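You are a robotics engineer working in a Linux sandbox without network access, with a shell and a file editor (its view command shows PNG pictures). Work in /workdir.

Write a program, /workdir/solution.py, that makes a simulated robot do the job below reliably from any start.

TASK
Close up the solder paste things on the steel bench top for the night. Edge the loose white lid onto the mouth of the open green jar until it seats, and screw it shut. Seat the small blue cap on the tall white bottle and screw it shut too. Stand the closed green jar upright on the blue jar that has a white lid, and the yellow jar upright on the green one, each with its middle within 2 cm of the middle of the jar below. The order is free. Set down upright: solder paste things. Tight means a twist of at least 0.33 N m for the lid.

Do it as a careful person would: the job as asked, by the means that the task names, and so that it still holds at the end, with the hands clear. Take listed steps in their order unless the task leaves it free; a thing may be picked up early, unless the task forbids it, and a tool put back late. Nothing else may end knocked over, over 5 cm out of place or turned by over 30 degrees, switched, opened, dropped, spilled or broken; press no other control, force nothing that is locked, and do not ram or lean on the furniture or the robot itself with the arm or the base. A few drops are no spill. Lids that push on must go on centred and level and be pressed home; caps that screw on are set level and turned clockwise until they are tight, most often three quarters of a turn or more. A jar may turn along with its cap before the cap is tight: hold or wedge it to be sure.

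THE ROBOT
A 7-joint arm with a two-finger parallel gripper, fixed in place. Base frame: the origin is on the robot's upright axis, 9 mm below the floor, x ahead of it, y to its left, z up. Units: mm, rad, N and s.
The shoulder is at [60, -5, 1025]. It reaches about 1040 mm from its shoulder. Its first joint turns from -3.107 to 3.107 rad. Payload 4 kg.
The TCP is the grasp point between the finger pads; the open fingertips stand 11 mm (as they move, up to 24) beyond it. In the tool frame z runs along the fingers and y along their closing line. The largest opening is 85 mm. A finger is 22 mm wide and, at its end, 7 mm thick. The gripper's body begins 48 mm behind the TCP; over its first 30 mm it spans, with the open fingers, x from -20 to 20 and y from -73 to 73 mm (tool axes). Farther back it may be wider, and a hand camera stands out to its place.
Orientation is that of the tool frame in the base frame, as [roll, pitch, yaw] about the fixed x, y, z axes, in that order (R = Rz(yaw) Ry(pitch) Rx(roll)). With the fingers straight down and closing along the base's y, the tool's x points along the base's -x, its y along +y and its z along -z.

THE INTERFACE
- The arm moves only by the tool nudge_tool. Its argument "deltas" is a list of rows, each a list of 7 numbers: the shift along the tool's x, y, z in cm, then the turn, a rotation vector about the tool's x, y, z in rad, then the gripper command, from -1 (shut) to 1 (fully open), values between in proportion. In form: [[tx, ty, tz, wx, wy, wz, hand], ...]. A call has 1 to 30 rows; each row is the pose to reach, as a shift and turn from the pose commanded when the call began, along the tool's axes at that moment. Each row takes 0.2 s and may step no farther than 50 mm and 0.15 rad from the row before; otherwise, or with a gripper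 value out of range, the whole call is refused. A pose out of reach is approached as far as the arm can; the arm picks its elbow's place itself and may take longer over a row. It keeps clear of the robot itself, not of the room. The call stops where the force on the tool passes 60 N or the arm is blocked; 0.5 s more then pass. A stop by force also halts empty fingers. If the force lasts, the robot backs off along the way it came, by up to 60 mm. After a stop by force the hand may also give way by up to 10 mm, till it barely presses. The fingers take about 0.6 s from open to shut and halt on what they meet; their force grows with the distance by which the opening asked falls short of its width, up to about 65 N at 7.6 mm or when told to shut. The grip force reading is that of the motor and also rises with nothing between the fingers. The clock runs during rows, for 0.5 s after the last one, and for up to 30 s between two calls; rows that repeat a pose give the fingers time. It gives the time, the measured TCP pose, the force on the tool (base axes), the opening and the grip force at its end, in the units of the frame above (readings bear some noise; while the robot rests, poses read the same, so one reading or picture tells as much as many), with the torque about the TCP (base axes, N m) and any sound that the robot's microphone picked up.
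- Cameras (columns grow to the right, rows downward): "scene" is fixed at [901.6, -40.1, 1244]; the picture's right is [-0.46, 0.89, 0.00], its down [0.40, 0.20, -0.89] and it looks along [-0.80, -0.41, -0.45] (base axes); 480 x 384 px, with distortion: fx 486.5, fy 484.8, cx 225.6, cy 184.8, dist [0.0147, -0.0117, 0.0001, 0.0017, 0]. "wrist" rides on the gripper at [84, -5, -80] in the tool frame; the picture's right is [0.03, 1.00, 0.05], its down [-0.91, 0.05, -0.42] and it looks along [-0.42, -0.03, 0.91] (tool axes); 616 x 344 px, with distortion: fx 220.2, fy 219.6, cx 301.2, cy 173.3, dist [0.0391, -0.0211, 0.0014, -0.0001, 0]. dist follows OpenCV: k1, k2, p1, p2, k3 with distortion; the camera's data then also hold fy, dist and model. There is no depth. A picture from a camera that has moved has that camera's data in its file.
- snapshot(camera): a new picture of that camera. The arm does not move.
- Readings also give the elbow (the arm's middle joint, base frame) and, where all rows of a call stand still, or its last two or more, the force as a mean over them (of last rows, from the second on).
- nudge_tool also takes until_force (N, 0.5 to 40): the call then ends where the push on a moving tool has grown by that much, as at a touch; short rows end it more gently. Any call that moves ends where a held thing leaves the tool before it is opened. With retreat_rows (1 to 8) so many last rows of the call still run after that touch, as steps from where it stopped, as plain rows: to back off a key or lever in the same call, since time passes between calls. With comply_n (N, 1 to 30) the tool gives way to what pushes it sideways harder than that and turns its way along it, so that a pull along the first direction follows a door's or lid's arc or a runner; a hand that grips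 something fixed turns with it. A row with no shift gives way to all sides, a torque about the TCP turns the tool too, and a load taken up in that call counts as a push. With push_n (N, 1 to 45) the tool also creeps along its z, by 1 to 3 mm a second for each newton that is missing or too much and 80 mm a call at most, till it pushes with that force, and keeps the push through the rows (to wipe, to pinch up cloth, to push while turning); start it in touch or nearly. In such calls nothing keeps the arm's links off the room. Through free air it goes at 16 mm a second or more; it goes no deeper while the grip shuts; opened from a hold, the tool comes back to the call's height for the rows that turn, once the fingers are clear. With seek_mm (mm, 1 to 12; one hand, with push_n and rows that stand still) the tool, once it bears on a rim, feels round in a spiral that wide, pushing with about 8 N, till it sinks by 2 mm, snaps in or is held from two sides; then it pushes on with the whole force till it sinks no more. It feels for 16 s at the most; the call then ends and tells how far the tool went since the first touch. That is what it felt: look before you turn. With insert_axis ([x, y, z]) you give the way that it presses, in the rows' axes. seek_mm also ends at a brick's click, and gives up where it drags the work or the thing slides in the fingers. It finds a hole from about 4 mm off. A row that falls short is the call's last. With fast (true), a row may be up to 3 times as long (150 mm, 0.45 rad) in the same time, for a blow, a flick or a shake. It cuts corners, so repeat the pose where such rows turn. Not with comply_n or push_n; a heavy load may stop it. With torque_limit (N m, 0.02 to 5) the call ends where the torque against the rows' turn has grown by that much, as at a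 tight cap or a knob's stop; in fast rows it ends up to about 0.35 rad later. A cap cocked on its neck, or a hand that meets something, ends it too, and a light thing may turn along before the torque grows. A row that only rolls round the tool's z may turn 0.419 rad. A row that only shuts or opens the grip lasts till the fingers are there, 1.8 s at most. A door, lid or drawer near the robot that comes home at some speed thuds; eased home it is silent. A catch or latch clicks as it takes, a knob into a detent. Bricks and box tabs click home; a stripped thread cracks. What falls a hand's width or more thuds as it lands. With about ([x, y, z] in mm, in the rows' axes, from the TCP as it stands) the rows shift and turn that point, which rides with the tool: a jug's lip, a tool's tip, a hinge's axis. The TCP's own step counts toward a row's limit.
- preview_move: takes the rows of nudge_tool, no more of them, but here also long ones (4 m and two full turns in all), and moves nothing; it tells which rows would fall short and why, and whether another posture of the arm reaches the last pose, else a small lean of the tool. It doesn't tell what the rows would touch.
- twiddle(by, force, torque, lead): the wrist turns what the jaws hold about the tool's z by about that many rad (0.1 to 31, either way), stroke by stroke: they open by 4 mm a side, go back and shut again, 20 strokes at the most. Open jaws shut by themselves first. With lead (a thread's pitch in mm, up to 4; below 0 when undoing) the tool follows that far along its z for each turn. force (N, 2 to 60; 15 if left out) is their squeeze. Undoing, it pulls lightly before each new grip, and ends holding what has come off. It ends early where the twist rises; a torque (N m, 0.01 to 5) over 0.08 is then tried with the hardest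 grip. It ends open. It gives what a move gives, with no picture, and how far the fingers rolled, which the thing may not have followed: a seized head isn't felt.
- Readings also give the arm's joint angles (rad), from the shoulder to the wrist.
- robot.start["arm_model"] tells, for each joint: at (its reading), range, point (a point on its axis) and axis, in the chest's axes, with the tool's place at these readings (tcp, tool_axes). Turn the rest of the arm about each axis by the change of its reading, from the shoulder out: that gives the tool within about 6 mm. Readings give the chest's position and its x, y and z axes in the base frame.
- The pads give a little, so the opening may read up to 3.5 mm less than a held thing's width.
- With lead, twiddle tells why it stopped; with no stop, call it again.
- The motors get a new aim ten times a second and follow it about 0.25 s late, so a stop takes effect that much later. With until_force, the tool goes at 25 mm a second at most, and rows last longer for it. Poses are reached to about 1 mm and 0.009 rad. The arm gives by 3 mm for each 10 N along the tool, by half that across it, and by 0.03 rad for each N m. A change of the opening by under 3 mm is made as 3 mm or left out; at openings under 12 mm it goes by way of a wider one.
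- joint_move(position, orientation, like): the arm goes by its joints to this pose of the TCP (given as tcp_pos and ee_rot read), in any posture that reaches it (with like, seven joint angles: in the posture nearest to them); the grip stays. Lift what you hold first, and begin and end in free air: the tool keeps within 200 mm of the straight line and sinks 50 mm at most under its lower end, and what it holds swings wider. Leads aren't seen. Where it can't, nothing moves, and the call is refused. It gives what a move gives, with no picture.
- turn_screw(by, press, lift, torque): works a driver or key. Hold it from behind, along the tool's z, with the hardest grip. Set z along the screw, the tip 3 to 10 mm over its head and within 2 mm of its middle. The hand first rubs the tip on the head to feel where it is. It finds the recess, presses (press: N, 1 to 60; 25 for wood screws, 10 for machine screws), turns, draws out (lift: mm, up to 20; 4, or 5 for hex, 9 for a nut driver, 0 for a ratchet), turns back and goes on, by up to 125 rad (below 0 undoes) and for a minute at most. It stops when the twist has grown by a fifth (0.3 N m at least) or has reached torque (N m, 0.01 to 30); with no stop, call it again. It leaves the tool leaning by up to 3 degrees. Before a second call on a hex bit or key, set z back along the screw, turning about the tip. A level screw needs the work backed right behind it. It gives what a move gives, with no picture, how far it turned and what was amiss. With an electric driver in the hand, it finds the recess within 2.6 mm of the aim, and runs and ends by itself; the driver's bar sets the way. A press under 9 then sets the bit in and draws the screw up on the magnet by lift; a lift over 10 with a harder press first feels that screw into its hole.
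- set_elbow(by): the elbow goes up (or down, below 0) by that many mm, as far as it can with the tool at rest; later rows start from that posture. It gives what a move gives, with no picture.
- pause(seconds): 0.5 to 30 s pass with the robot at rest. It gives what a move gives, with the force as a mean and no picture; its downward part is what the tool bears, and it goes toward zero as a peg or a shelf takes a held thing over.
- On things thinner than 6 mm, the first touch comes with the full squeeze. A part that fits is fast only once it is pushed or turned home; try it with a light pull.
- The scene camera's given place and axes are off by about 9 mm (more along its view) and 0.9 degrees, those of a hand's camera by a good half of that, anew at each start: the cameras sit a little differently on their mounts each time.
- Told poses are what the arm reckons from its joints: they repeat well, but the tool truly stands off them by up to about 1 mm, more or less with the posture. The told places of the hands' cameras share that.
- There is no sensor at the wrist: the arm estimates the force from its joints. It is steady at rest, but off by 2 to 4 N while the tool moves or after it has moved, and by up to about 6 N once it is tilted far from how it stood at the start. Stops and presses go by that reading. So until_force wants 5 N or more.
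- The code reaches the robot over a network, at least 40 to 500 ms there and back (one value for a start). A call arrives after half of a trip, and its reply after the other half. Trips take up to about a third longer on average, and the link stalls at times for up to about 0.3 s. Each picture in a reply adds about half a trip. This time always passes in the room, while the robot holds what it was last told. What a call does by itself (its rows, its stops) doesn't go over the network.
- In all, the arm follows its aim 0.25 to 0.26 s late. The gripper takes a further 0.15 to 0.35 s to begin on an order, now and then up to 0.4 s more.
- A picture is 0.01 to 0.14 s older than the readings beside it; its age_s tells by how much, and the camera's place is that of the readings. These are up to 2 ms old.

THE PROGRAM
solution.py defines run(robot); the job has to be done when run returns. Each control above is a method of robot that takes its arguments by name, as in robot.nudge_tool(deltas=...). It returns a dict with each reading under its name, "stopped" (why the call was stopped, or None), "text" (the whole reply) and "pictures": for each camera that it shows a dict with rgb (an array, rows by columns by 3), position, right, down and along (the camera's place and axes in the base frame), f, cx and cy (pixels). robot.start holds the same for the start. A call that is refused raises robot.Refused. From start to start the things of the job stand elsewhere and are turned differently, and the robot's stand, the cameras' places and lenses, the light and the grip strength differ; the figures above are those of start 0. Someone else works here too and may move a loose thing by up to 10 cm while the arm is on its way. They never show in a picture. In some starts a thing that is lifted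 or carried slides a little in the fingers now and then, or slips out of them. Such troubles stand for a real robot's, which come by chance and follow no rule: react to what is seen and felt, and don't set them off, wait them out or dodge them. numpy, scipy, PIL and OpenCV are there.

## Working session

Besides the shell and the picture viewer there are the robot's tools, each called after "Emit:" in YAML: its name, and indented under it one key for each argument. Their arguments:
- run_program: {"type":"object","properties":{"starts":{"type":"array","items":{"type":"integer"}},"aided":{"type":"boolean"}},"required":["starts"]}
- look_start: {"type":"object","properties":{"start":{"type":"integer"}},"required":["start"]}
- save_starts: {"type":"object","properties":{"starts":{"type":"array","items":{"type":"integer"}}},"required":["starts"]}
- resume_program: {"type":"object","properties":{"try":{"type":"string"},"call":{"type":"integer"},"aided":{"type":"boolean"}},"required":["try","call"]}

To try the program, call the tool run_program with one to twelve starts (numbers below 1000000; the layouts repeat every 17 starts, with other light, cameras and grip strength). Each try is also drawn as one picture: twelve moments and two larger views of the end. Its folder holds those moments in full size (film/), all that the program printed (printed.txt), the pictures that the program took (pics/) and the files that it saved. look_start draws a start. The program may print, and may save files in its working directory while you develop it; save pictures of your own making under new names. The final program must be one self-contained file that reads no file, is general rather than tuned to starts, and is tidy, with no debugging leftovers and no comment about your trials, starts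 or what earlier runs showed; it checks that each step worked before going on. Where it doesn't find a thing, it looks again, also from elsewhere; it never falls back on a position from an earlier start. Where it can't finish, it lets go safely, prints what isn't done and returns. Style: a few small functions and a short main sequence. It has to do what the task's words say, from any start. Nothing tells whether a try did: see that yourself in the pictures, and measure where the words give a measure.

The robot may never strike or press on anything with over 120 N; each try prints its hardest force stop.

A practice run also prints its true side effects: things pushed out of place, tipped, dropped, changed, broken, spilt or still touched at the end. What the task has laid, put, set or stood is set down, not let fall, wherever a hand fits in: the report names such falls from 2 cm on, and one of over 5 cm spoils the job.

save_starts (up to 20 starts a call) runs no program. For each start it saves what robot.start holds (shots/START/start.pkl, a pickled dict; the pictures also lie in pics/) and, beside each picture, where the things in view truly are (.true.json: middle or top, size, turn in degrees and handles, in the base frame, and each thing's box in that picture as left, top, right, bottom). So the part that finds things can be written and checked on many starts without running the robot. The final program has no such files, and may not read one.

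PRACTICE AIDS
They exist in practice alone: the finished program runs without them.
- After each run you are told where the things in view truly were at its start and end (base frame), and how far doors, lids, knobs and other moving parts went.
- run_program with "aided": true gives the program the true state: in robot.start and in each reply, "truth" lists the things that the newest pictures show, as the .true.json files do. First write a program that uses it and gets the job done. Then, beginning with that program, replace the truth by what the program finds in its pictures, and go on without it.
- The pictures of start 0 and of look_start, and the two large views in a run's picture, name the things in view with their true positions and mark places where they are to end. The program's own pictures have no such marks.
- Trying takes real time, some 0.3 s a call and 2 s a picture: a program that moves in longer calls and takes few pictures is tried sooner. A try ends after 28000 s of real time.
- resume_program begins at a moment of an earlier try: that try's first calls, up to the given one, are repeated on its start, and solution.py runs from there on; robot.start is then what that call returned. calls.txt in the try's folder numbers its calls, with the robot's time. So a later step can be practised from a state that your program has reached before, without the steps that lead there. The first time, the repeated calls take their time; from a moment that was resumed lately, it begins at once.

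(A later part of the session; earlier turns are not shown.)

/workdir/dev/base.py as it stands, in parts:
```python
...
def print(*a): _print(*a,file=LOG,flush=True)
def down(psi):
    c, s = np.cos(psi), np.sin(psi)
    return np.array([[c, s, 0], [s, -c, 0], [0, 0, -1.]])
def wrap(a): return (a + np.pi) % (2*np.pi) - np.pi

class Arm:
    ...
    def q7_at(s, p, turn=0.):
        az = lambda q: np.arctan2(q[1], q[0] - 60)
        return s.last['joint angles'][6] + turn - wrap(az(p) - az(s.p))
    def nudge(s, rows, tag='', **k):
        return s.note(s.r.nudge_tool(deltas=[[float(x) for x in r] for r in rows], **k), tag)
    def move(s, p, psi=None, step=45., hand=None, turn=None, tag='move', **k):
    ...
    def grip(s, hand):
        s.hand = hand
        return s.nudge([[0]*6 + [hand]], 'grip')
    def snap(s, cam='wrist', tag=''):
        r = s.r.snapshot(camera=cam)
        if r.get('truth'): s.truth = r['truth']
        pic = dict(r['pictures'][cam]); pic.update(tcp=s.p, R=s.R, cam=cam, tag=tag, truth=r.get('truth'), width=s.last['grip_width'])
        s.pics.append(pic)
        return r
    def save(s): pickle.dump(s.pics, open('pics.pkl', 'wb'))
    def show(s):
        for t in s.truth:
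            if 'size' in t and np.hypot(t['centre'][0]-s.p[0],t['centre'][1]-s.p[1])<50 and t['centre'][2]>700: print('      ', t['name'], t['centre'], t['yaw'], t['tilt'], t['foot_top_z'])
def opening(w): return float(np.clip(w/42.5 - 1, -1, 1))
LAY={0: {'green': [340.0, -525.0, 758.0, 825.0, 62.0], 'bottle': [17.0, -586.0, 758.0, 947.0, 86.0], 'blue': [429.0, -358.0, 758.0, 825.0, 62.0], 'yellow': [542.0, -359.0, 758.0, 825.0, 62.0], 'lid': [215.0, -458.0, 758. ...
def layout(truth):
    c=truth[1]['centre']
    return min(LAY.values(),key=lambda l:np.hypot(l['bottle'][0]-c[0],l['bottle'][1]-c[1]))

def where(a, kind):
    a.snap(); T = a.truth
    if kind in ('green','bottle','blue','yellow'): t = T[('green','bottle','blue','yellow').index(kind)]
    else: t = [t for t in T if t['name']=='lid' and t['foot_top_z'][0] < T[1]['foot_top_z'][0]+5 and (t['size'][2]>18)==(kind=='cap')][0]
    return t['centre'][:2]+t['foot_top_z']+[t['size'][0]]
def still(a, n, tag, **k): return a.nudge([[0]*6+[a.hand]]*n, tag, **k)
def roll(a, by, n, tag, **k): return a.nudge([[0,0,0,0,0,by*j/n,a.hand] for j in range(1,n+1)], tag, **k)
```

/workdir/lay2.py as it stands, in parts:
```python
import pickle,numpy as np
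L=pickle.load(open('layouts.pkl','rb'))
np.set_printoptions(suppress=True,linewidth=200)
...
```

Emit:
run_program:
  starts: [10]
  aided: true

```text
start 10: the program ran to its end; ended at 65 s after 46 calls; force stops 0; side effects: bench paste/cap is still touched; picture: runs/008_start10/film.png
truly, at the start (base frame, mm): solder paste jar middle [604.0, -138.0, 872.0], turned -76.0 degrees; alcohol bottle middle [297.0, -502.0, 939.0], turned -105.0 degrees; solder paste jar middle [661.0, -2.0, 872.0], turned -151.0 degrees; solder paste jar middle [748.0, 63.0, 872.0], turned 24.0 degrees; lid middle [432.0, -173.0, 846.0], turned -4.0 degrees; lid middle [561.0, -251.0, 842.0], turned 26.0 degrees; lid middle [661.0, -2.0, 905.0], turned -151.0 degrees; paste mixer start button middle [703.0, -225.0, 888.0], slid to -0.0 (shut 0.0, open 4.0); viscometer spindle middle [562.0, -557.0, 1091.0], turned to 0.0 degrees (shut 0.0, open 360.0); viscometer power switch middle [495.0, -487.0, 882.0], turned to 0.0 degrees (shut 0.0, open 90.0)
truly, at the end (base frame, mm): solder paste jar middle [601.0, -137.0, 872.0], turned -75.0 degrees; alcohol bottle middle [297.0, -502.0, 939.0], turned -105.0 degrees; solder paste jar middle [661.0, -2.0, 872.0], turned -151.0 degrees; solder paste jar middle [748.0, 63.0, 872.0], turned 24.0 degrees; lid middle [602.0, -138.0, 906.0], turned -120.0 degrees; paste mixer start button middle [703.0, -225.0, 888.0], slid to -0.0 (shut 0.0, open 4.0); lid middle [661.0, -2.0, 905.0], turned -151.0 degrees; paste mixer time dial middle [773.0, -148.0, 882.0], turned to 0.0 degrees (shut 0.0, open 180.0); lid middle [432.0, -173.0, 846.0], turned -4.0 degrees; lid middle [748.0, 63.0, 905.0], turned 24.0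 degrees; paste mixer power switch middle [847.0, -77.0, 882.0], turned to 0.0 degrees (shut 0.0, open 90.0); paste mixer lid middle [877.0, -257.0, 1051.0], turned to -0.0 degrees (shut 0.0, open 85.0); spatulas drawer middle [464.0, -276.0, 662.0], slid to 0.0 (shut 0.0, open 376.0); paste spatula middle [391.0, -272.0, 641.0], turned 37.0 degrees; viscometer power switch middle [495.0, -487.0, 882.0], turned to 0.0 degrees (shut 0.0, open 90.0)
truly, parts that move: paste mixer start button slides from 0 (shut) to 4 (open) mm: -0 at the start, -0 to -0 on the way, -0 at the end; viscometer spindle turns from 0 (shut) to 360 (open) degrees: 0 at the start, 0 to 0 on the way, 0 at the end; viscometer power switch turns from 0 (shut) to 90 (open) degrees: 0 at the start, 0 to 0 on the way, 0 at the end; paste mixer time dial turns from 0 (shut) to 180 (open) degrees: 0 at the start, 0 to 0 on the way, 0 at the end; paste mixer lid turns from 0 (shut) to 85 (open) degrees: -0 at the start, -0 to -0 on the way, -0 at the end; viscometer head slides from 0 (shut) to 58 (open) mm: 0 at the start, 0 to 0 on the way, 0 at the end; paste mixer power switch turns from 0 (shut) to 90 (open) degrees: 0 at the start, 0 to 0 on the way, 0 at the end; spatulas drawer slides from 0 (shut) to 376 (open) mm: 0 at the start, 0 to 0 on the way, 0 at the end
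```

```bash
cd /workdir; d=$(ls -d runs/* | tail -1); echo $d; cut -c1-190 $d/log.txt | tail -n +4; tail -15 $d/calls.txt | tr '\n' ';'
```

```text
runs/008_start10
move t5.3 [561.3, -251.1, 859.2] [-3.141, 0.002, -2.803] F [-0.6, 0.9, 0.1] T [-0.08, 0.01, -0.15] w 80.4 g 0.1 q7 -2.061 None []
grip t7.2 [560.9, -250.9, 858.8] [3.14, 0.002, -2.803] F [-0.7, 0.2, 0.1] T [0.09, -0.01, -0.09] w 57.6 g 85.6 q7 -2.061 None []
move t8.6 [561.4, -251.3, 965.2] [-3.141, 0.002, -2.803] F [-0.1, 2.0, 0.3] T [-0.2, -0.13, -0.09] w 57.6 g 85.7 q7 -2.108 None []
move t11.2 [603.6, -136.9, 964.5] [3.14, 0.0, -1.696] F [-1.0, 1.6, 0.3] T [-0.06, -0.26, -0.03] w 57.6 g 85.5 q7 -1.337 None []
move t12.3 [604.1, -138.6, 940.5] [-3.141, 0.0, -1.696] F [-0.9, 0.9, 2.3] T [-0.02, -0.26, -0.09] w 57.6 g 86.2 q7 -1.328 None []
move t14.1 [603.9, -138.3, 924.6] [-3.14, 0.0, -1.702] F [-1.5, 0.7, 0.9] T [-0.1, -0.15, -0.06] w 57.6 g 86.0 q7 -1.342 stopped in row 1: the force on the tool changed by as much as was ask
push t15.4 [603.9, -138.4, 924.6] [-3.138, 0.0, -1.702] F [-5.3, 1.7, 15.6] T [0.0, 0.16, -0.01] w 57.6 g 85.4 q7 -1.34 None []
cw t16.6 [603.8, -138.4, 924.5] [-3.14, 0.002, -1.885] F [-0.6, 1.2, 1.4] T [0.19, -0.1, 0.08] w 57.6 g 86.1 q7 -1.499 stopped in row 2: the torque grew by the amount asked; the commanded po
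unpush t18.0 [603.8, -138.4, 924.6] [3.141, 0.002, -1.885] F [-0.6, 1.0, 2.2] T [0.25, 0.01, 0.08] w 57.6 g 85.2 q7 -1.499 None []
       solder paste jar [604.0, -137.0, 872.0] -76.0 0 [835.0, 909.0]
       lid [604.0, -137.0, 908.0] 78.0 0 [900.0, 916.0]
grip t19.3 [603.7, -138.4, 924.5] [3.141, 0.002, -1.885] F [-2.1, 0.6, 0.5] T [0.26, -0.25, -0.04] w 72.0 g 0.0 q7 -1.499 None []
move t20.4 [604.3, -138.2, 925.3] [-3.136, -0.004, -1.693] F [-2.0, -0.5, 0.5] T [0.23, -0.08, 0.21] w 72.0 g 0.1 q7 -1.333 None []
move t21.2 [603.8, -138.4, 924.2] [3.142, 0.004, -1.703] F [-0.4, 0.2, -0.3] T [0.07, -0.03, 0.04] w 72.0 g 0.1 q7 -1.337 None []
grip t23.0 [603.9, -138.3, 924.5] [3.142, 0.004, -1.703] F [-0.4, 0.3, -0.2] T [0.06, -0.03, 0.06] w 57.6 g 86.5 q7 -1.337 None []
push t24.2 [603.9, -138.3, 924.5] [-3.14, 0.004, -1.703] F [-4.4, 1.4, 14.9] T [0.11, 0.19, 0.05] w 57.6 g 86.5 q7 -1.335 None []
cw t27.1 [603.3, -138.1, 923.4] [3.138, 0.006, 3.083] F [-4.8, 2.9, 14.8] T [-0.15, -0.08, 0.19] w 57.6 g 87.1 q7 -2.648 None []
unpush t28.6 [603.5, -138.5, 923.2] [3.138, 0.004, 3.083] F [-2.5, 2.7, 1.2] T [-0.16, -0.23, 0.19] w 57.6 g 86.4 q7 -2.646 None []
       solder paste jar [604.0, -138.0, 872.0] -75.0 0 [835.0, 909.0]
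       lid [604.0, -138.0, 907.0] -8.0 0 [899.0, 915.0]
grip t30.1 [603.6, -138.6, 923.4] [3.138, 0.004, 3.083] F [-1.3, 1.7, 1.0] T [-0.25, -0.2, 0.13] w 72.0 g 0.0 q7 -2.648 None []
move t33.1 [604.3, -138.1, 925.3] [3.137, -0.003, -1.705] F [-1.4, 0.8, 0.5] T [-0.02, -0.3, 0.13] w 72.0 g 0.1 q7 -1.333 None []
move t34.0 [603.9, -138.0, 924.4] [-3.14, 0.002, -1.695] F [-0.8, 1.9, 0.3] T [0.04, -0.12, -0.04] w 72.0 g 0.0 q7 -1.318 None []
grip t35.9 [603.9, -138.2, 924.6] [-3.136, 0.002, -1.695] F [-1.1, 1.8, 2.2] T [0.05, -0.15, -0.07] w 58.0 g 87.1 q7 -1.318 None []
push t37.2 [603.9, -138.2, 924.6] [-3.134, 0.001, -1.695] F [-4.6, 2.6, 14.4] T [0.1, 0.02, -0.07] w 58.0 g 87.3 q7 -1.318 None []
cw t41.8 [604.3, -138.5, 923.6] [3.14, 0.004, -3.129] F [-1.6, -0.2, 1.6] T [0.14, -0.21, 0.09] w 58.0 g 86.7 q7 -2.574 stopped in row 5: the torque grew by the amount asked; the commanded p
unpush t43.3 [604.3, -138.5, 923.6] [3.14, 0.004, -3.131] F [-1.4, -0.1, 1.3] T [0.11, -0.18, 0.1] w 58.0 g 87.1 q7 -2.576 None []
       solder paste jar [604.0, -138.0, 872.0] -75.0 0 [835.0, 909.0]
       lid [604.0, -138.0, 906.0] -91.0 0 [898.0, 914.0]
grip t44.8 [604.2, -138.5, 923.5] [3.14, 0.004, -3.131] F [-1.6, -0.2, 1.1] T [0.09, -0.21, 0.07] w 72.4 g 0.1 q7 -2.576 None []
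move t47.8 [604.3, -138.8, 925.3] [3.14, 0.002, -1.695] F [0.0, 0.8, 0.6] T [-0.08, -0.16, 0.16] w 72.4 g 0.0 q7 -1.307 None []
move t48.7 [604.0, -137.5, 924.7] [-3.142, 0.002, -1.705] F [-0.7, 0.7, 1.1] T [-0.04, -0.19, 0.05] w 72.4 g 0.0 q7 -1.318 None []
grip t50.6 [604.2, -137.6, 925.2] [-3.14, 0.002, -1.705] F [-1.4, 0.9, 3.7] T [-0.09, -0.25, 0.07] w 57.6 g 85.9 q7 -1.318 None []
READY
push t53.3 [604.2, -137.6, 924.9] [-3.14, 0.0, -1.701] F [-0.2, 1.3, 43.5] T [0.15, -0.16, 0.02] w 57.6 g 86.0 q7 -1.314 None []
push t55.9 [604.2, -137.4, 924.5] [-3.141, -0.002, -1.701] F [0.3, 0.3, 44.6] T [0.06, -0.15, 0.09] w 57.6 g 86.6 q7 -1.316 None []
       solder paste jar [604.0, -138.0, 872.0] -75.0 0 [835.0, 909.0]
       lid [604.0, -138.0, 906.0] -91.0 0 [898.0, 914.0]
cw t57.2 [604.3, -137.4, 924.3] [-3.138, 0.0, -1.799] F [-1.0, 0.7, 43.7] T [-0.13, -0.26, 0.11] w 57.6 g 85.8 q7 -1.4 None []
cw t58.3 [604.5, -137.5, 924.1] [-3.141, -0.002, -1.897] F [0.2, 1.3, 43.7] T [-0.16, -0.25, 0.11] w 57.6 g 85.7 q7 -1.487 None []
cw t59.3 [604.6, -137.5, 923.9] [-3.142, -0.002, -2.0] F [-1.1, 1.7, 44.7] T [-0.24, -0.35, 0.01] w 57.6 g 85.9 q7 -1.578 None []
cw t60.4 [604.6, -137.6, 923.7] [-3.138, 0.0, -2.098] F [2.5, 1.4, 43.8] T [-0.23, -0.03, -0.03] w 57.6 g 85.4 q7 -1.66 None []
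cw t61.5 [604.6, -137.7, 923.4] [-3.14, 0.0, -2.197] F [-0.4, 1.3, 44.7] T [-0.11, -0.42, 0.07] w 57.6 g 85.3 q7 -1.749 None []
       solder paste jar [604.0, -138.0, 872.0] -75.0 0 [835.0, 909.0]
       lid [604.0, -138.0, 906.0] -120.0 0 [898.0, 913.0]
unpush t64.3 [603.1, -137.2, 923.9] [3.129, -0.005, -2.203] F [-0.7, 0.0, 1.1] T [-0.04, -0.4, 0.1] w 57.6 g 85.9 q7 -1.754 None []
       solder paste jar [601.0, -137.0, 872.0] -75.0 1 [834.0, 910.0]
       lid [602.0, -138.0, 906.0] -120.0 1 [898.0, 914.0]
32 44.8 s nudge_tool;33 47.8 s nudge_tool;34 48.7 s nudge_tool;35 50.6 s nudge_tool;36 53.3 s nudge_tool;37 55.9 s nudge_tool;38 56.1 s snapshot;39 57.2 s nudge_tool;40 58.3 s nudge_tool;41 59.3 s nudge_tool;42 60.4 s nudge_tool;43 61.5 s nudge_tool;44 61.6 s snapshot;45 64.3 s nudge_tool;46 64.5 s snapshot;
```

```bash
cd /workdir; cat > dev/e5.py <<'E'
def run(robot):
    a = Arm(robot); a.hand=-1
    roll(a, 1.0, 5, 'cw', push_n=30)
    psi=-1.8; z=a.p[2]+.5
    def regrip():
        still(a, 4, 'unpush', push_n=8, comply_n=1)
        a.grip(opening(76)); g = where(a,'green'); a.show()
        p=[*g[:2], z]
        a.move(p, psi+.15); a.move(p, psi); a.grip(-1)
        still(a, 10, 'push', push_n=45, comply_n=1)
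    regrip()
    for i in range(8): roll(a, .06, 2, 'step', push_n=45)
    for by,n,lim in ((.5,10,.4),(.5,10,.5),(.8,2,.5),(.8,2,.6)):
        regrip(); roll(a, by, n, 'TRIAL %s %s %s'%(by,n,lim), push_n=45, torque_limit=lim)
    for by,n,lim,fast in ((.5,10,.5,False),(.8,1,.6,True),(.8,1,.75,True)):
        regrip(); a.nudge([[0,0,.4,0,0,0,-1]],'more'); roll(a, by, n, 'TRIAL+ %s %s %s'%(by,n,lim), torque_limit=lim, fast=fast)
    a.snap(); a.show()
E
cat dev/base.py dev/e5.py > solution.py
```

```text
(no output)
```

Emit:
resume_program:
  try: "runs/008_start10"
  call: 43
  aided: true

```text
start 10: the program crashed; ended at 163 s after 66 calls; force stops 0; side effects: bench paste/cap is still touched; picture: runs/009_start10/film.png
truly, at the start (base frame, mm): solder paste jar middle [604.0, -138.0, 872.0], turned -76.0 degrees; alcohol bottle middle [297.0, -502.0, 939.0], turned -105.0 degrees; solder paste jar middle [661.0, -2.0, 872.0], turned -151.0 degrees; solder paste jar middle [748.0, 63.0, 872.0], turned 24.0 degrees; lid middle [432.0, -173.0, 846.0], turned -4.0 degrees; lid middle [561.0, -251.0, 842.0], turned 26.0 degrees; lid middle [661.0, -2.0, 905.0], turned -151.0 degrees; paste mixer start button middle [703.0, -225.0, 888.0], slid to -0.0 (shut 0.0, open 4.0); viscometer spindle middle [562.0, -557.0, 1091.0], turned to 0.0 degrees (shut 0.0, open 360.0); viscometer power switch middle [495.0, -487.0, 882.0], turned to 0.0 degrees (shut 0.0, open 90.0)
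truly, at the end (base frame, mm): solder paste jar middle [589.0, -134.0, 872.0], turned 136.0 degrees; alcohol bottle middle [297.0, -502.0, 939.0], turned -105.0 degrees; solder paste jar middle [661.0, -2.0, 872.0], turned -151.0 degrees; solder paste jar middle [748.0, 63.0, 872.0], turned 24.0 degrees; lid middle [589.0, -134.0, 905.0], turned 30.0 degrees; lid middle [661.0, -2.0, 905.0], turned -151.0 degrees; paste mixer start button middle [703.0, -225.0, 888.0], slid to -0.0 (shut 0.0, open 4.0); lid middle [432.0, -173.0, 846.0], turned -4.0 degrees; paste mixer time dial middle [773.0, -148.0, 882.0], turned to 0.0 degrees (shut 0.0, open 180.0); lid middle [748.0, 63.0, 905.0], turned 24.0 degrees; paste mixer power switch middle [847.0, -77.0, 882.0], turned to 0.0 degrees (shut 0.0, open 90.0); spatulas drawer middle [464.0, -276.0, 662.0], slid to 0.0 (shut 0.0, open 376.0); paste mixer lid middle [877.0, -257.0, 1051.0], turned to -0.0 degrees (shut 0.0, open 85.0); paste spatula middle [391.0, -272.0, 641.0], turned 37.0 degrees; viscometer power switch middle [495.0, -487.0, 882.0], turned to 0.0 degrees (shut 0.0, open 90.0)
truly, parts that move: paste mixer start button slides from 0 (shut) to 4 (open) mm: -0 at the start, -0 to -0 on the way, -0 at the end; viscometer spindle turns from 0 (shut) to 360 (open) degrees: 0 at the start, 0 to 0 on the way, 0 at the end; viscometer power switch turns from 0 (shut) to 90 (open) degrees: 0 at the start, 0 to 0 on the way, 0 at the end; paste mixer time dial turns from 0 (shut) to 180 (open) degrees: 0 at the start, 0 to 0 on the way, 0 at the end; paste mixer lid turns from 0 (shut) to 85 (open) degrees: -0 at the start, -0 to -0 on the way, -0 at the end; viscometer head slides from 0 (shut) to 58 (open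) mm: 0 at the start, 0 to 0 on the way, 0 at the end; paste mixer power switch turns from 0 (shut) to 90 (open) degrees: 0 at the start, 0 to 0 on the way, 0 at the end; spatulas drawer slides from 0 (shut) to 376 (open) mm: 0 at the start, 0 to 0 on the way, 0 at the end
Traceback (most recent call last):
  File "solution.py", line 93, in run
    regrip(); a.nudge([[0,0,.4,0,0,0,-1]],'more'); roll(a, by, n, 'TRIAL+ %s %s %s'%(by,n,lim), torque_limit=lim, fast=fast)
                                                   ~~~~^^^^^^^^^^^^^^^^^^^^^^^^^^^^^^^^^^^^^^^^^^^^^^^^^^^^^^^^^^^^^^^^^^^^^
  File "solution.py", line 77, in roll
    def roll(a, by, n, tag, **k): return a.nudge([[0,0,0,0,0,by*j/n,a.hand] for j in range(1,n+1)], tag, **k)
                                         ~~~~~~~^^^^^^^^^^^^^^^^^^^^^^^^^^^^^^^^^^^^^^^^^^^^^^^^^^^^^^^^^^^^^
  File "solution.py", line 33, in nudge
    return s.note(s.r.nudge_tool(deltas=[[float(x) for x in r] for r in rows], **k), tag)
                  ~~~~~~~~~~~~~~^^^^^^^^^^^^^^^^^^^^^^^^^^^^^^^^^^^^^^^^^^^^^^^^^^^
Refused: row 1 steps farther than a row can; nothing moved
```

```bash
cd /workdir; d=$(ls -d runs/* | tail -1); echo $d; cut -c1-190 $d/log.txt | grep -v ^move
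```

```text
runs/009_start10
cw t63.7 [604.5, -138.5, 922.4] [3.14, -0.003, 3.084] F [5.7, -1.1, 31.6] T [-0.22, -0.6, 0.12] w 57.6 g 85.6 q7 -2.625 None []
unpush t65.2 [603.9, -138.2, 922.7] [-3.14, -0.005, 3.082] F [0.5, -0.9, 9.9] T [-0.05, -0.35, 0.11] w 57.6 g 85.3 q7 -2.628 None []
grip t67.0 [603.9, -138.1, 922.7] [-3.138, -0.005, 3.084] F [-1.2, -0.2, -0.3] T [0.2, -0.25, 0.11] w 76.0 g 0.1 q7 -2.628 None []
       solder paste jar [602.0, -138.0, 872.0] -76.0 0 [835.0, 909.0]
       lid [602.0, -138.0, 905.0] -177.0 0 [897.0, 913.0]
grip t73.3 [602.1, -138.4, 924.1] [-3.136, 0.001, -1.803] F [-0.8, 0.4, -0.2] T [-0.03, -0.14, 0.2] w 57.6 g 85.6 q7 -1.388 None []
push t76.0 [602.2, -138.4, 923.9] [-3.136, 0.0, -1.803] F [-0.9, 0.2, 44.3] T [0.16, 0.01, 0.0] w 57.6 g 86.5 q7 -1.388 None []
step t77.1 [602.2, -138.4, 923.9] [-3.138, 0.0, -1.86] F [-0.7, 0.5, 46.9] T [0.12, -0.16, 0.05] w 57.6 g 86.5 q7 -1.438 None []
step t78.1 [602.1, -138.3, 923.9] [-3.138, 0.0, -1.909] F [-0.9, 0.0, 44.6] T [-0.09, -0.21, 0.44] w 57.6 g 86.4 q7 -1.48 None []
step t79.2 [602.1, -138.0, 923.9] [-3.138, 0.0, -1.969] F [-1.3, 1.0, 47.2] T [-0.05, -0.22, 0.48] w 57.6 g 86.2 q7 -1.532 None []
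step t80.2 [602.1, -137.6, 923.6] [-3.138, 0.0, -2.028] F [-1.4, 1.7, 44.1] T [-0.17, -0.22, 0.37] w 57.6 g 86.2 q7 -1.587 None []
step t81.3 [602.5, -137.5, 923.6] [-3.138, 0.0, -2.087] F [-2.5, 2.6, 44.9] T [-0.22, -0.1, 0.4] w 57.6 g 86.4 q7 -1.639 None []
step t82.3 [602.6, -137.5, 923.6] [-3.138, 0.001, -2.147] F [-0.8, 2.0, 45.6] T [-0.06, -0.41, 0.59] w 57.6 g 86.4 q7 -1.689 None []
step t83.4 [602.5, -137.6, 923.6] [-3.138, 0.0, -2.208] F [0.4, 1.0, 44.0] T [0.09, -0.15, 0.45] w 57.6 g 86.1 q7 -1.744 None []
step t84.5 [602.4, -137.7, 923.5] [-3.138, 0.0, -2.267] F [-1.0, -0.3, 45.7] T [0.1, -0.16, 0.6] w 57.6 g 86.7 q7 -1.796 None []
unpush t85.9 [600.7, -137.3, 923.5] [-3.14, 0.0, -2.266] F [1.7, -1.6, 8.8] T [-0.06, -0.57, 0.12] w 57.6 g 85.8 q7 -1.794 None []
grip t87.6 [600.7, -137.3, 923.5] [-3.14, 0.0, -2.266] F [-1.2, -0.5, -0.4] T [0.1, -0.23, 0.07] w 76.0 g 0.1 q7 -1.794 None []
       solder paste jar [601.0, -137.0, 872.0] -98.0 0 [835.0, 909.0]
       lid [601.0, -137.0, 905.0] 156.0 0 [897.0, 913.0]
grip t92.5 [600.5, -137.5, 922.5] [3.14, -0.003, -1.801] F [-1.1, -0.4, 0.3] T [0.18, -0.17, 0.1] w 57.2 g 86.4 q7 -1.384 None []
push t95.1 [600.4, -137.5, 922.3] [-3.14, -0.002, -1.803] F [-1.6, -0.6, 45.2] T [0.21, -0.15, 0.08] w 57.2 g 86.7 q7 -1.384 None []
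TRIAL 0.5 10 0.4 t96.1 [600.7, -137.6, 922.4] [-3.14, -0.002, -1.818] F [-3.7, 0.9, 3.3] T [0.15, -0.14, 0.11] w 56.8 g 85.9 q7 -1.396 stopped in row 2: the torque grew by the amount asked; 
unpush t97.6 [600.7, -137.5, 922.4] [-3.138, -0.002, -1.818] F [-3.6, 0.7, 7.6] T [0.17, -0.1, 0.13] w 56.8 g 85.9 q7 -1.396 None []
grip t99.2 [600.7, -137.5, 922.3] [-3.14, -0.002, -1.818] F [-1.5, 0.2, 0.5] T [0.16, -0.2, 0.12] w 76.8 g 0.0 q7 -1.396 None []
       solder paste jar [600.0, -137.0, 872.0] -100.0 0 [835.0, 909.0]
       lid [600.0, -137.0, 905.0] 155.0 0 [897.0, 913.0]
grip t103.5 [599.8, -136.7, 923.7] [-3.14, -0.005, -1.805] F [-1.8, 0.4, 2.5] T [0.08, -0.22, 0.01] w 57.2 g 87.1 q7 -1.388 None []
push t106.2 [599.8, -136.7, 923.5] [-3.14, -0.005, -1.805] F [0.2, -0.1, 44.3] T [0.13, -0.05, -0.07] w 57.2 g 87.7 q7 -1.388 None []
TRIAL 0.5 10 0.5 t108.0 [599.2, -136.5, 923.6] [-3.141, -0.005, -1.931] F [-2.3, 0.6, 4.1] T [-0.04, -0.17, -0.02] w 57.2 g 86.8 q7 -1.497 stopped in row 4: the torque grew by the amount ask
unpush t109.4 [599.2, -136.5, 923.6] [-3.14, -0.005, -1.931] F [-1.4, 1.0, 7.9] T [0.0, -0.11, -0.03] w 57.2 g 87.5 q7 -1.496 None []
grip t111.1 [599.1, -136.5, 923.5] [-3.141, -0.005, -1.931] F [0.2, 0.6, 0.1] T [-0.04, -0.22, -0.04] w 76.8 g 0.1 q7 -1.497 None []
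       solder paste jar [599.0, -136.0, 872.0] -106.0 0 [835.0, 909.0]
       lid [599.0, -136.0, 905.0] 148.0 0 [897.0, 913.0]
grip t115.6 [599.2, -135.6, 922.8] [-3.136, 0.004, -1.797] F [-0.9, 0.0, 0.3] T [0.19, -0.24, 0.13] w 57.6 g 85.0 q7 -1.372 None []
push t118.2 [599.3, -135.5, 922.8] [-3.138, 0.002, -1.797] F [0.0, 0.2, 45.4] T [0.34, -0.06, 0.11] w 57.6 g 85.9 q7 -1.375 None []
TRIAL 0.8 2 0.5 t121.3 [598.1, -135.3, 922.4] [-3.141, 0.0, -2.587] F [-2.8, 1.1, 47.8] T [0.21, -0.35, 0.41] w 57.6 g 85.9 q7 -2.063 None []
unpush t122.7 [596.3, -135.1, 922.6] [3.14, -0.002, -2.588] F [2.0, 0.0, 11.6] T [-0.01, -0.46, 0.09] w 57.6 g 84.9 q7 -2.065 None []
grip t124.4 [596.3, -135.1, 922.7] [3.14, 0.0, -2.59] F [-0.7, 0.7, 0.6] T [-0.05, -0.18, 0.13] w 76.0 g 0.1 q7 -2.065 None []
       solder paste jar [595.0, -135.0, 872.0] -152.0 0 [835.0, 909.0]
       lid [595.0, -135.0, 905.0] 103.0 0 [897.0, 913.0]
grip t129.7 [595.6, -134.3, 924.3] [-3.135, 0.002, -1.8] F [-1.4, 0.7, 2.5] T [0.01, -0.34, -0.04] w 56.8 g 84.8 q7 -1.37 None []
push t132.3 [595.6, -134.3, 924.2] [-3.135, 0.0, -1.8] F [-1.0, 1.7, 45.3] T [0.01, -0.26, 0.22] w 56.8 g 85.8 q7 -1.368 None []
TRIAL 0.8 2 0.6 t135.4 [594.7, -134.6, 923.7] [-3.136, 0.002, -2.578] F [-1.5, 1.2, 44.6] T [0.15, -0.09, 0.64] w 56.8 g 85.5 q7 -2.049 None []
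unpush t136.9 [593.4, -134.2, 923.8] [-3.136, 0.002, -2.581] F [0.8, -1.1, 8.1] T [0.09, -0.34, 0.11] w 56.8 g 85.6 q7 -2.051 None []
grip t138.6 [593.5, -134.2, 923.9] [-3.138, 0.002, -2.581] F [-1.4, 0.5, -0.7] T [0.08, -0.31, 0.1] w 76.4 g 0.1 q7 -2.051 None []
       solder paste jar [592.0, -134.0, 872.0] 163.0 0 [835.0, 909.0]
       lid [592.0, -134.0, 905.0] 58.0 0 [897.0, 913.0]
grip t144.1 [591.1, -133.6, 922.7] [-3.136, 0.0, -1.798] F [-2.4, 0.3, 1.0] T [0.22, -0.46, 0.17] w 57.6 g 86.0 q7 -1.36 None []
push t146.8 [591.1, -133.6, 922.6] [-3.136, 0.0, -1.798] F [-1.2, 0.3, 45.2] T [0.23, -0.31, 0.16] w 57.6 g 86.5 q7 -1.36 None []
more t147.6 [591.1, -133.6, 922.5] [-3.136, 0.0, -1.798] F [-3.1, 0.8, 51.3] T [0.24, -0.24, 0.18] w 57.6 g 86.3 q7 -1.36 None []
TRIAL+ 0.5 10 0.5 t151.1 [591.4, -134.4, 922.6] [-3.136, 0.0, -2.281] F [-1.4, 0.8, 50.9] T [0.03, -0.14, 0.52] w 57.6 g 86.6 q7 -1.78 None []
unpush t152.5 [589.5, -133.9, 922.9] [-3.14, 0.0, -2.281] F [0.8, 1.9, 10.6] T [-0.12, -0.48, -0.01] w 57.6 g 86.0 q7 -1.778 None []
grip t154.2 [589.4, -133.8, 922.9] [-3.138, 0.0, -2.279] F [-1.4, 1.8, 0.5] T [0.02, -0.07, 0.01] w 76.4 g 0.4 q7 -1.778 None []
       solder paste jar [589.0, -134.0, 872.0] 136.0 0 [835.0, 909.0]
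       lid [589.0, -134.0, 905.0] 30.0 0 [897.0, 913.0]
grip t159.2 [589.2, -133.5, 923.4] [-3.136, -0.001, -1.802] F [-2.2, 0.8, 3.5] T [0.04, -0.31, 0.13] w 57.6 g 86.8 q7 -1.358 None []
push t161.8 [589.2, -133.5, 923.2] [-3.131, -0.002, -1.798] F [-4.2, 1.8, 44.5] T [-0.1, -0.67, 0.18] w 57.2 g 86.9 q7 -1.354 None []
more t162.7 [589.1, -133.5, 923.1] [-3.126, -0.002, -1.796] F [-7.5, 2.7, 50.8] T [-0.14, -0.71, 0.22] w 57.2 g 86.8 q7 -1.353 None []
```

```bash
cd /workdir; cat > dev/mont.py <<'E'
import cv2,numpy as np
def mont(ims,cols,name,scale=1):
    ims=[cv2.resize(np.ascontiguousarray(i),None,fx=scale,fy=scale,interpolation=cv2.INTER_CUBIC if scale>1 else cv2.INTER_AREA) for i in ims]
    H=max(i.shape[0] for i in ims);W=max(i.shape[1] for i in ims)
    ims=[np.pad(i,((0,H-i.shape[0]),(0,W-i.shape[1]),(0,0))) for i in ims]
    while len(ims)%cols: ims.append(ims[0]*0)
    cv2.imwrite('/workdir/pics/'+name,np.vstack([np.hstack(ims[i:i+cols]) for i in range(0,len(ims),cols)])[...,::-1])
E
python3 - <<'E'
import sys,pickle,os,json; sys.path.insert(0,'dev')
from mont import *
a=pickle.load(open('runs/005_start2/pics.pkl','rb'));b=pickle.load(open('runs/006_start2/pics.pkl','rb'))
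mont([p['rgb'] for p in (a[0],a[1],a[4],b[10],b[12],b[13])],2,'m.png',1.2)
h=[];az=[]
for s in range(80):
    d=pickle.load(open(f'shots/{s}/start.pkl','rb')); T=json.load(open(f'shots/{s}/pics/000_scene.true.json'))['things']
    h.append((d['tcp_pos'][2]-T[0]['foot_top_z'][0],d['tcp_pos'][2],np.hypot(d['tcp_pos'][0]-60,d['tcp_pos'][1]),d['joint angles'][6],d['joint angles'][2],d['ee_rot'][2]%6.283))
    c=d['pictures']['scene'];p=c['position']+c['along']*(850-c['position'][2])/c['along'][2]
    A=lambda p:np.degrees(np.arctan2(p[1],p[0]-60))
    az.append([A(T[1]['centre'])-A(p),A(T[3]['centre'])-A(p),A(T[1]['centre']),A(T[3]['centre']),A(d['tcp_pos'])])
np.set_printoptions(suppress=True,precision=2)
print(np.percentile(h,[0,10,50,90,100],axis=0));print(np.percentile(az,[0,10,50,90,100],axis=0))
E
```

```text
[[ 305.   1064.7   315.77   -2.88   -1.44    3.14]
 [ 321.38 1094.38  318.26   -2.74    0.      3.14]
 [ 357.25 1159.35  356.55   -2.13    0.37    3.14]
 [ 410.11 1213.33  413.59   -0.66    0.61    3.14]
 [ 428.9  1248.8   458.14    2.68    1.72    3.14]]
[[-141.93  -74.94  -97.73  -49.96 -118.3 ]
 [ -27.68   27.06  -97.69  -49.23  -94.09]
 [ -15.43   38.91  -65.58  -11.66  -44.09]
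 [  -5.75   48.41  -55.27    5.23   -9.06]
 [  50.78   99.29  -54.9    10.42   26.34]]
```

View /workdir/pics/m.png

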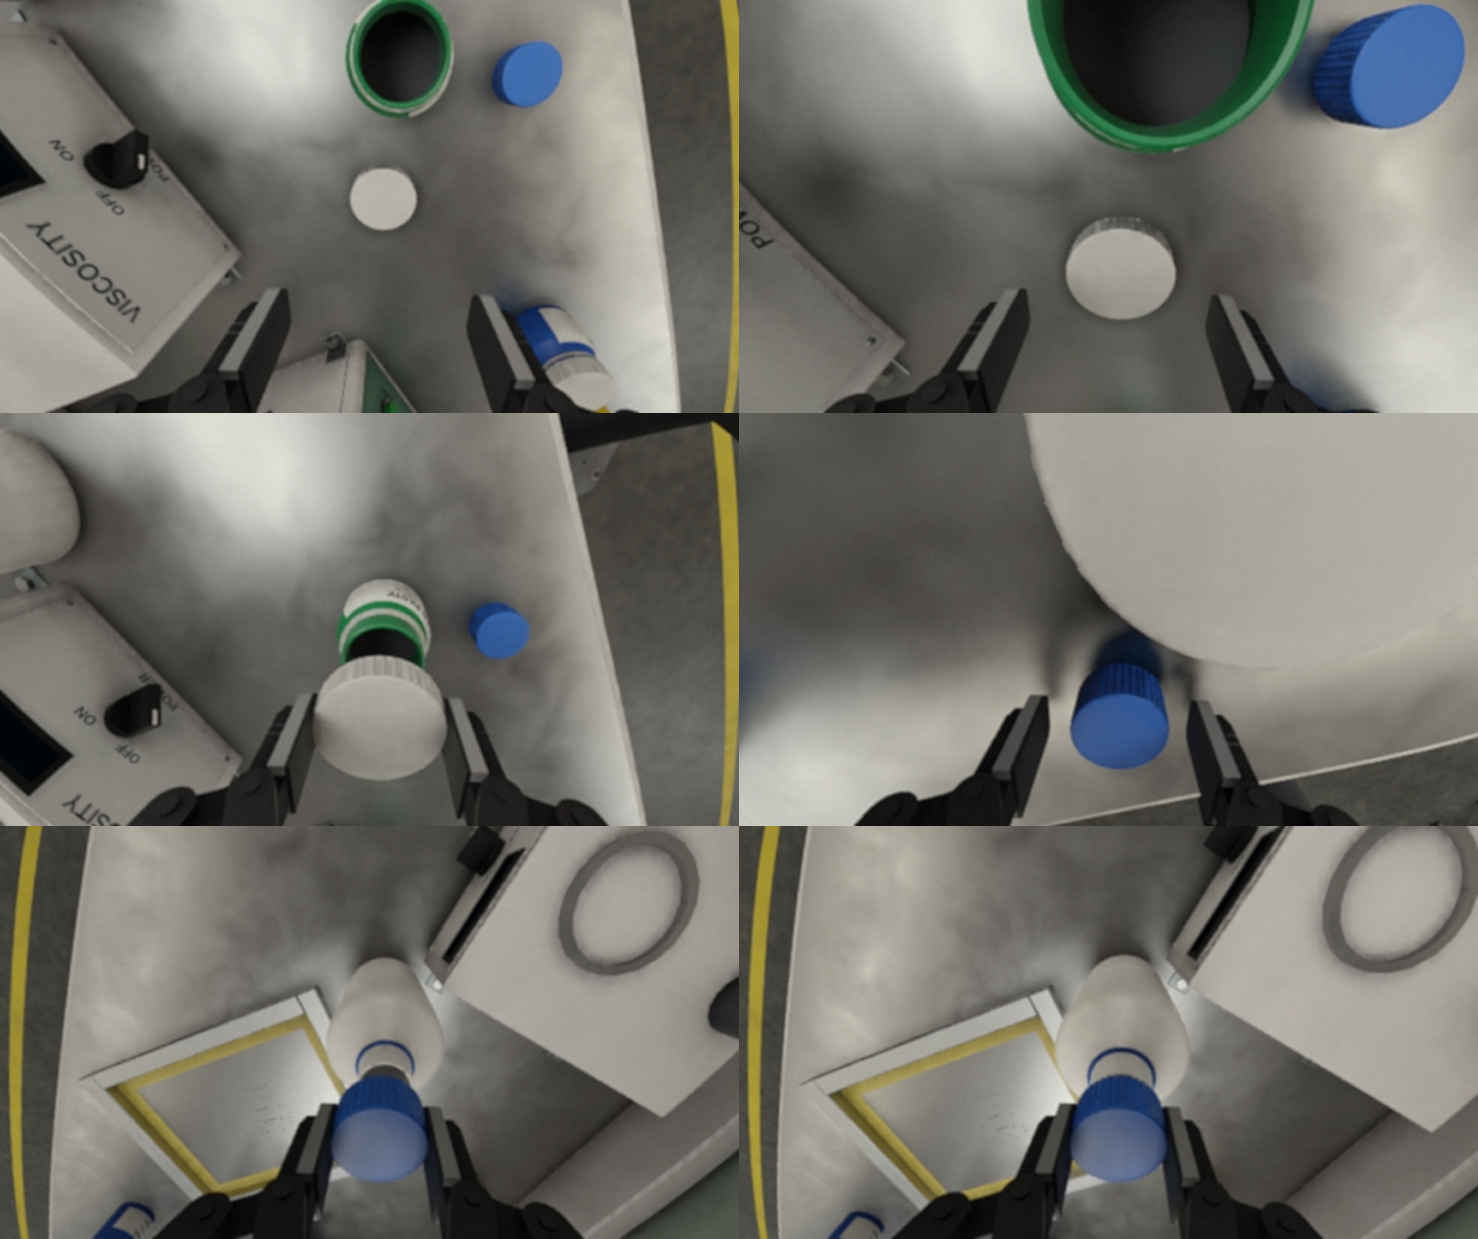

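```bash
cd /workdir; python3 - <<'E'
import pickle,numpy as np
L=pickle.load(open('layouts.pkl','rb'));F={}
for k in range(17):
    l=L[k]; s=l['bottle']['size'][2]/200.; z0=l['bottle']['foot_top_z'][0]
    if 'paste mixer start button' in l:
        b=l['paste mixer start button']; v=np.array(b['axis'][:2]); v/=np.linalg.norm(v); u=np.array([v[1],-v[0]]); o=np.array(b['centre'][:2])
    elif 'viscometer power switch' in l:
        b=l['viscometer power switch']; v=np.array(b['axis'][:2]); v/=np.linalg.norm(v); u=np.array([v[1],-v[0]]); o=np.array(b['centre'][:2])-s*(316*u+42*v)
    else:
        a=np.array(l['viscometer head']['centre'][:2]);b=np.array(l['viscometer spindle']['centre'][:2]); v=(a-b)/np.linalg.norm(a-b);u=np.array([v[1],-v[0]]);o=b-s*(316*u+134*v)
    F[k]=(o.round(1).tolist(),v.round(4).tolist(),s,z0)
open('dev/base.py','a').write('FUR='+repr(F)+'''
def furniture(k):
    o,v,s,z0=FUR[k]; o=np.array(o); v=np.array(v); u=np.array([v[1],-v[0]]); C=[]
    def box(u0,u1,v0,v1,top):
        for a in np.linspace(u0,u1,int((u1-u0)/12)+2):
            for b in np.linspace(v0,v1,int((v1-v0)/12)+2): C.append([*(o+s*(a*u+b*v)),z0+s*top,0])
    box(-250,50,3,320,250); box(-160,-40,-25,0,146); box(-210,-85,-22,0,64); box(220,415,54,290,130); box(300,334,30,54,64); box(287,400,105,165,390)
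    return C
def hand_discs(w):
    return np.array([[0,w/2+5,-22,12],[0,-w/2-5,-22,12],[0,w/2+14,15,18],[0,-w/2-14,15,18],[0,0,48,48],[-40,0,95,24],[80,0,60,28],[62,25,150,28],[62,-25,150,28]])
def clearance(C,p,psi,w=85):
    H=hand_discs(w); xy=p[:2]+H[:,:2]@down(psi)[:2,:2].T
    d=np.linalg.norm(xy[:,None]-C[:,:2],axis=2)-H[:,3:4]-C[:,3]
    return np.maximum(d,(p[2]+H[:,2:3])-C[:,2]).min()
''')
E
cat > dev/e6.py <<'E'
def run(robot):
    a = Arm(robot)
    try: go(a, robot)
    finally: a.save()
def go(a, robot):
    L = dict(layout(a.truth)); k=[i for i in LAY if LAY[i]==L][0]; s,z0=FUR[k][2:]
    F=furniture(k)
    def update():
        T=a.truth
        for n,t in zip(('green','bottle','blue','yellow'),T): L[n]=t['centre'][:2]+t['foot_top_z']+[t['size'][0]]
        for t in T:
            if t['name']=='lid' and abs(t['foot_top_z'][0]-z0)<5: L['cap' if t['size'][2]>18 else 'lid']=t['centre'][:2]+t['foot_top_z']+[t['size'][0]]
    def snap(tag):
        old=dict(L); a.snap(tag=tag); update(); a.pics[-1]['L']=dict(L)
        for n in old:
            if np.hypot(old[n][0]-L[n][0],old[n][1]-L[n][1])>2: print('MOVED',n,old[n],L[n],tag,a.p)
    def cols(): return np.array(F+[[t[0],t[1],t[3],t[4]/2] for t in L.values()])
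    sg=np.sign(a.last['joint angles'][6]); z=a.p[2]
    azs=np.radians([-110,-85,-60,-35,-10,15])
    if np.arctan2(a.p[1],a.p[0]-60)>-.8: azs=azs[::-1]
    for az in azs:
        a.move([60+400*np.cos(az),400*np.sin(az),z], az+sg*2.6); snap('survey')
    top=z0+270*s+20
    def visit(p,psi,tag):
        p=np.array(p,float); C=cols()
        turn=wrap(psi-a.psi); q=a.q7_at(p,turn)
        if abs(q)>np.pi: turn-=2*np.pi*np.sign(q)
        if min(clearance(C,a.p+(p-a.p)*t,a.psi+turn*t) for t in np.linspace(.1,1,10))<8: print('skip',tag); return False
        a.move(p,psi)
        if tag: snap(tag)
        return True
    for n in ('bottle','cap','lid','green','blue','yellow'):
        if n not in L: continue
        t=L[n]; az=np.arctan2(t[1],t[0]-60); C=cols()
        psi=max(az+sg*np.arange(1.3,2.61,.1),key=lambda q:min(25,clearance(C,np.array([t[0],t[1],t[3]+40.]),q))+abs(q-az))
        e=np.array([np.cos(psi),np.sin(psi)])
        visit([*L[n][:2],top+(40 if n=='bottle' else 0)],psi,n+'_high')
        if n=='green':
            r=np.array([np.cos(az),np.sin(az)]); l=np.array([-r[1],r[0]])
            for d in (35*l,30*r,-35*l,-35*r): visit([*(t[:2]+d),top],psi,'stereo')
            visit([*L[n][:2],top],psi,'')
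        if n=='yellow':
            for h,qs in ((130,(2.6,1.6,.6)),(40,(.6,1.6,2.6))):
                for q in qs: visit([*L[n][:2],t[3]+h],az+sg*q,'calib')
            break
        if n!='bottle': visit([*L[n][:2],t[3]+110],psi,n+'_mid')
        visit([*L[n][:2],t[3]+40],psi,n+'_low')
        if n in('bottle','green'): visit([*(L[n][:2]-55*e),t[3]+50],psi,n+'_nadir')
        a.move([*a.p[:2],top])
    t=L['yellow']; psi=az+sg*2.0
    a.move([*t[:2],t[3]+35],psi,hand=opening(55*s-20))
    a.move([*t[:2],t[3]+30],psi-.15)
    a.move([*t[:2],t[3]+10],until_force=6)
    still(a,12,'push',push_n=45,comply_n=1)
    for i in range(6): roll(a,.06,1,'s45',push_n=45)
    a.nudge([[0,0,.25,0,0,0,a.hand],[0,0,.5,0,0,0,a.hand]],'more',comply_n=1)
    for i in range(6): roll(a,.06,1,'s55')
    snap('press'); a.show()
    still(a,6,'unpush',push_n=5,comply_n=1)
    a.move(a.p+[0,0,30]); snap('after'); a.show()
E
cat dev/base.py dev/e6.py > solution.py
```

```text
(no output)
```

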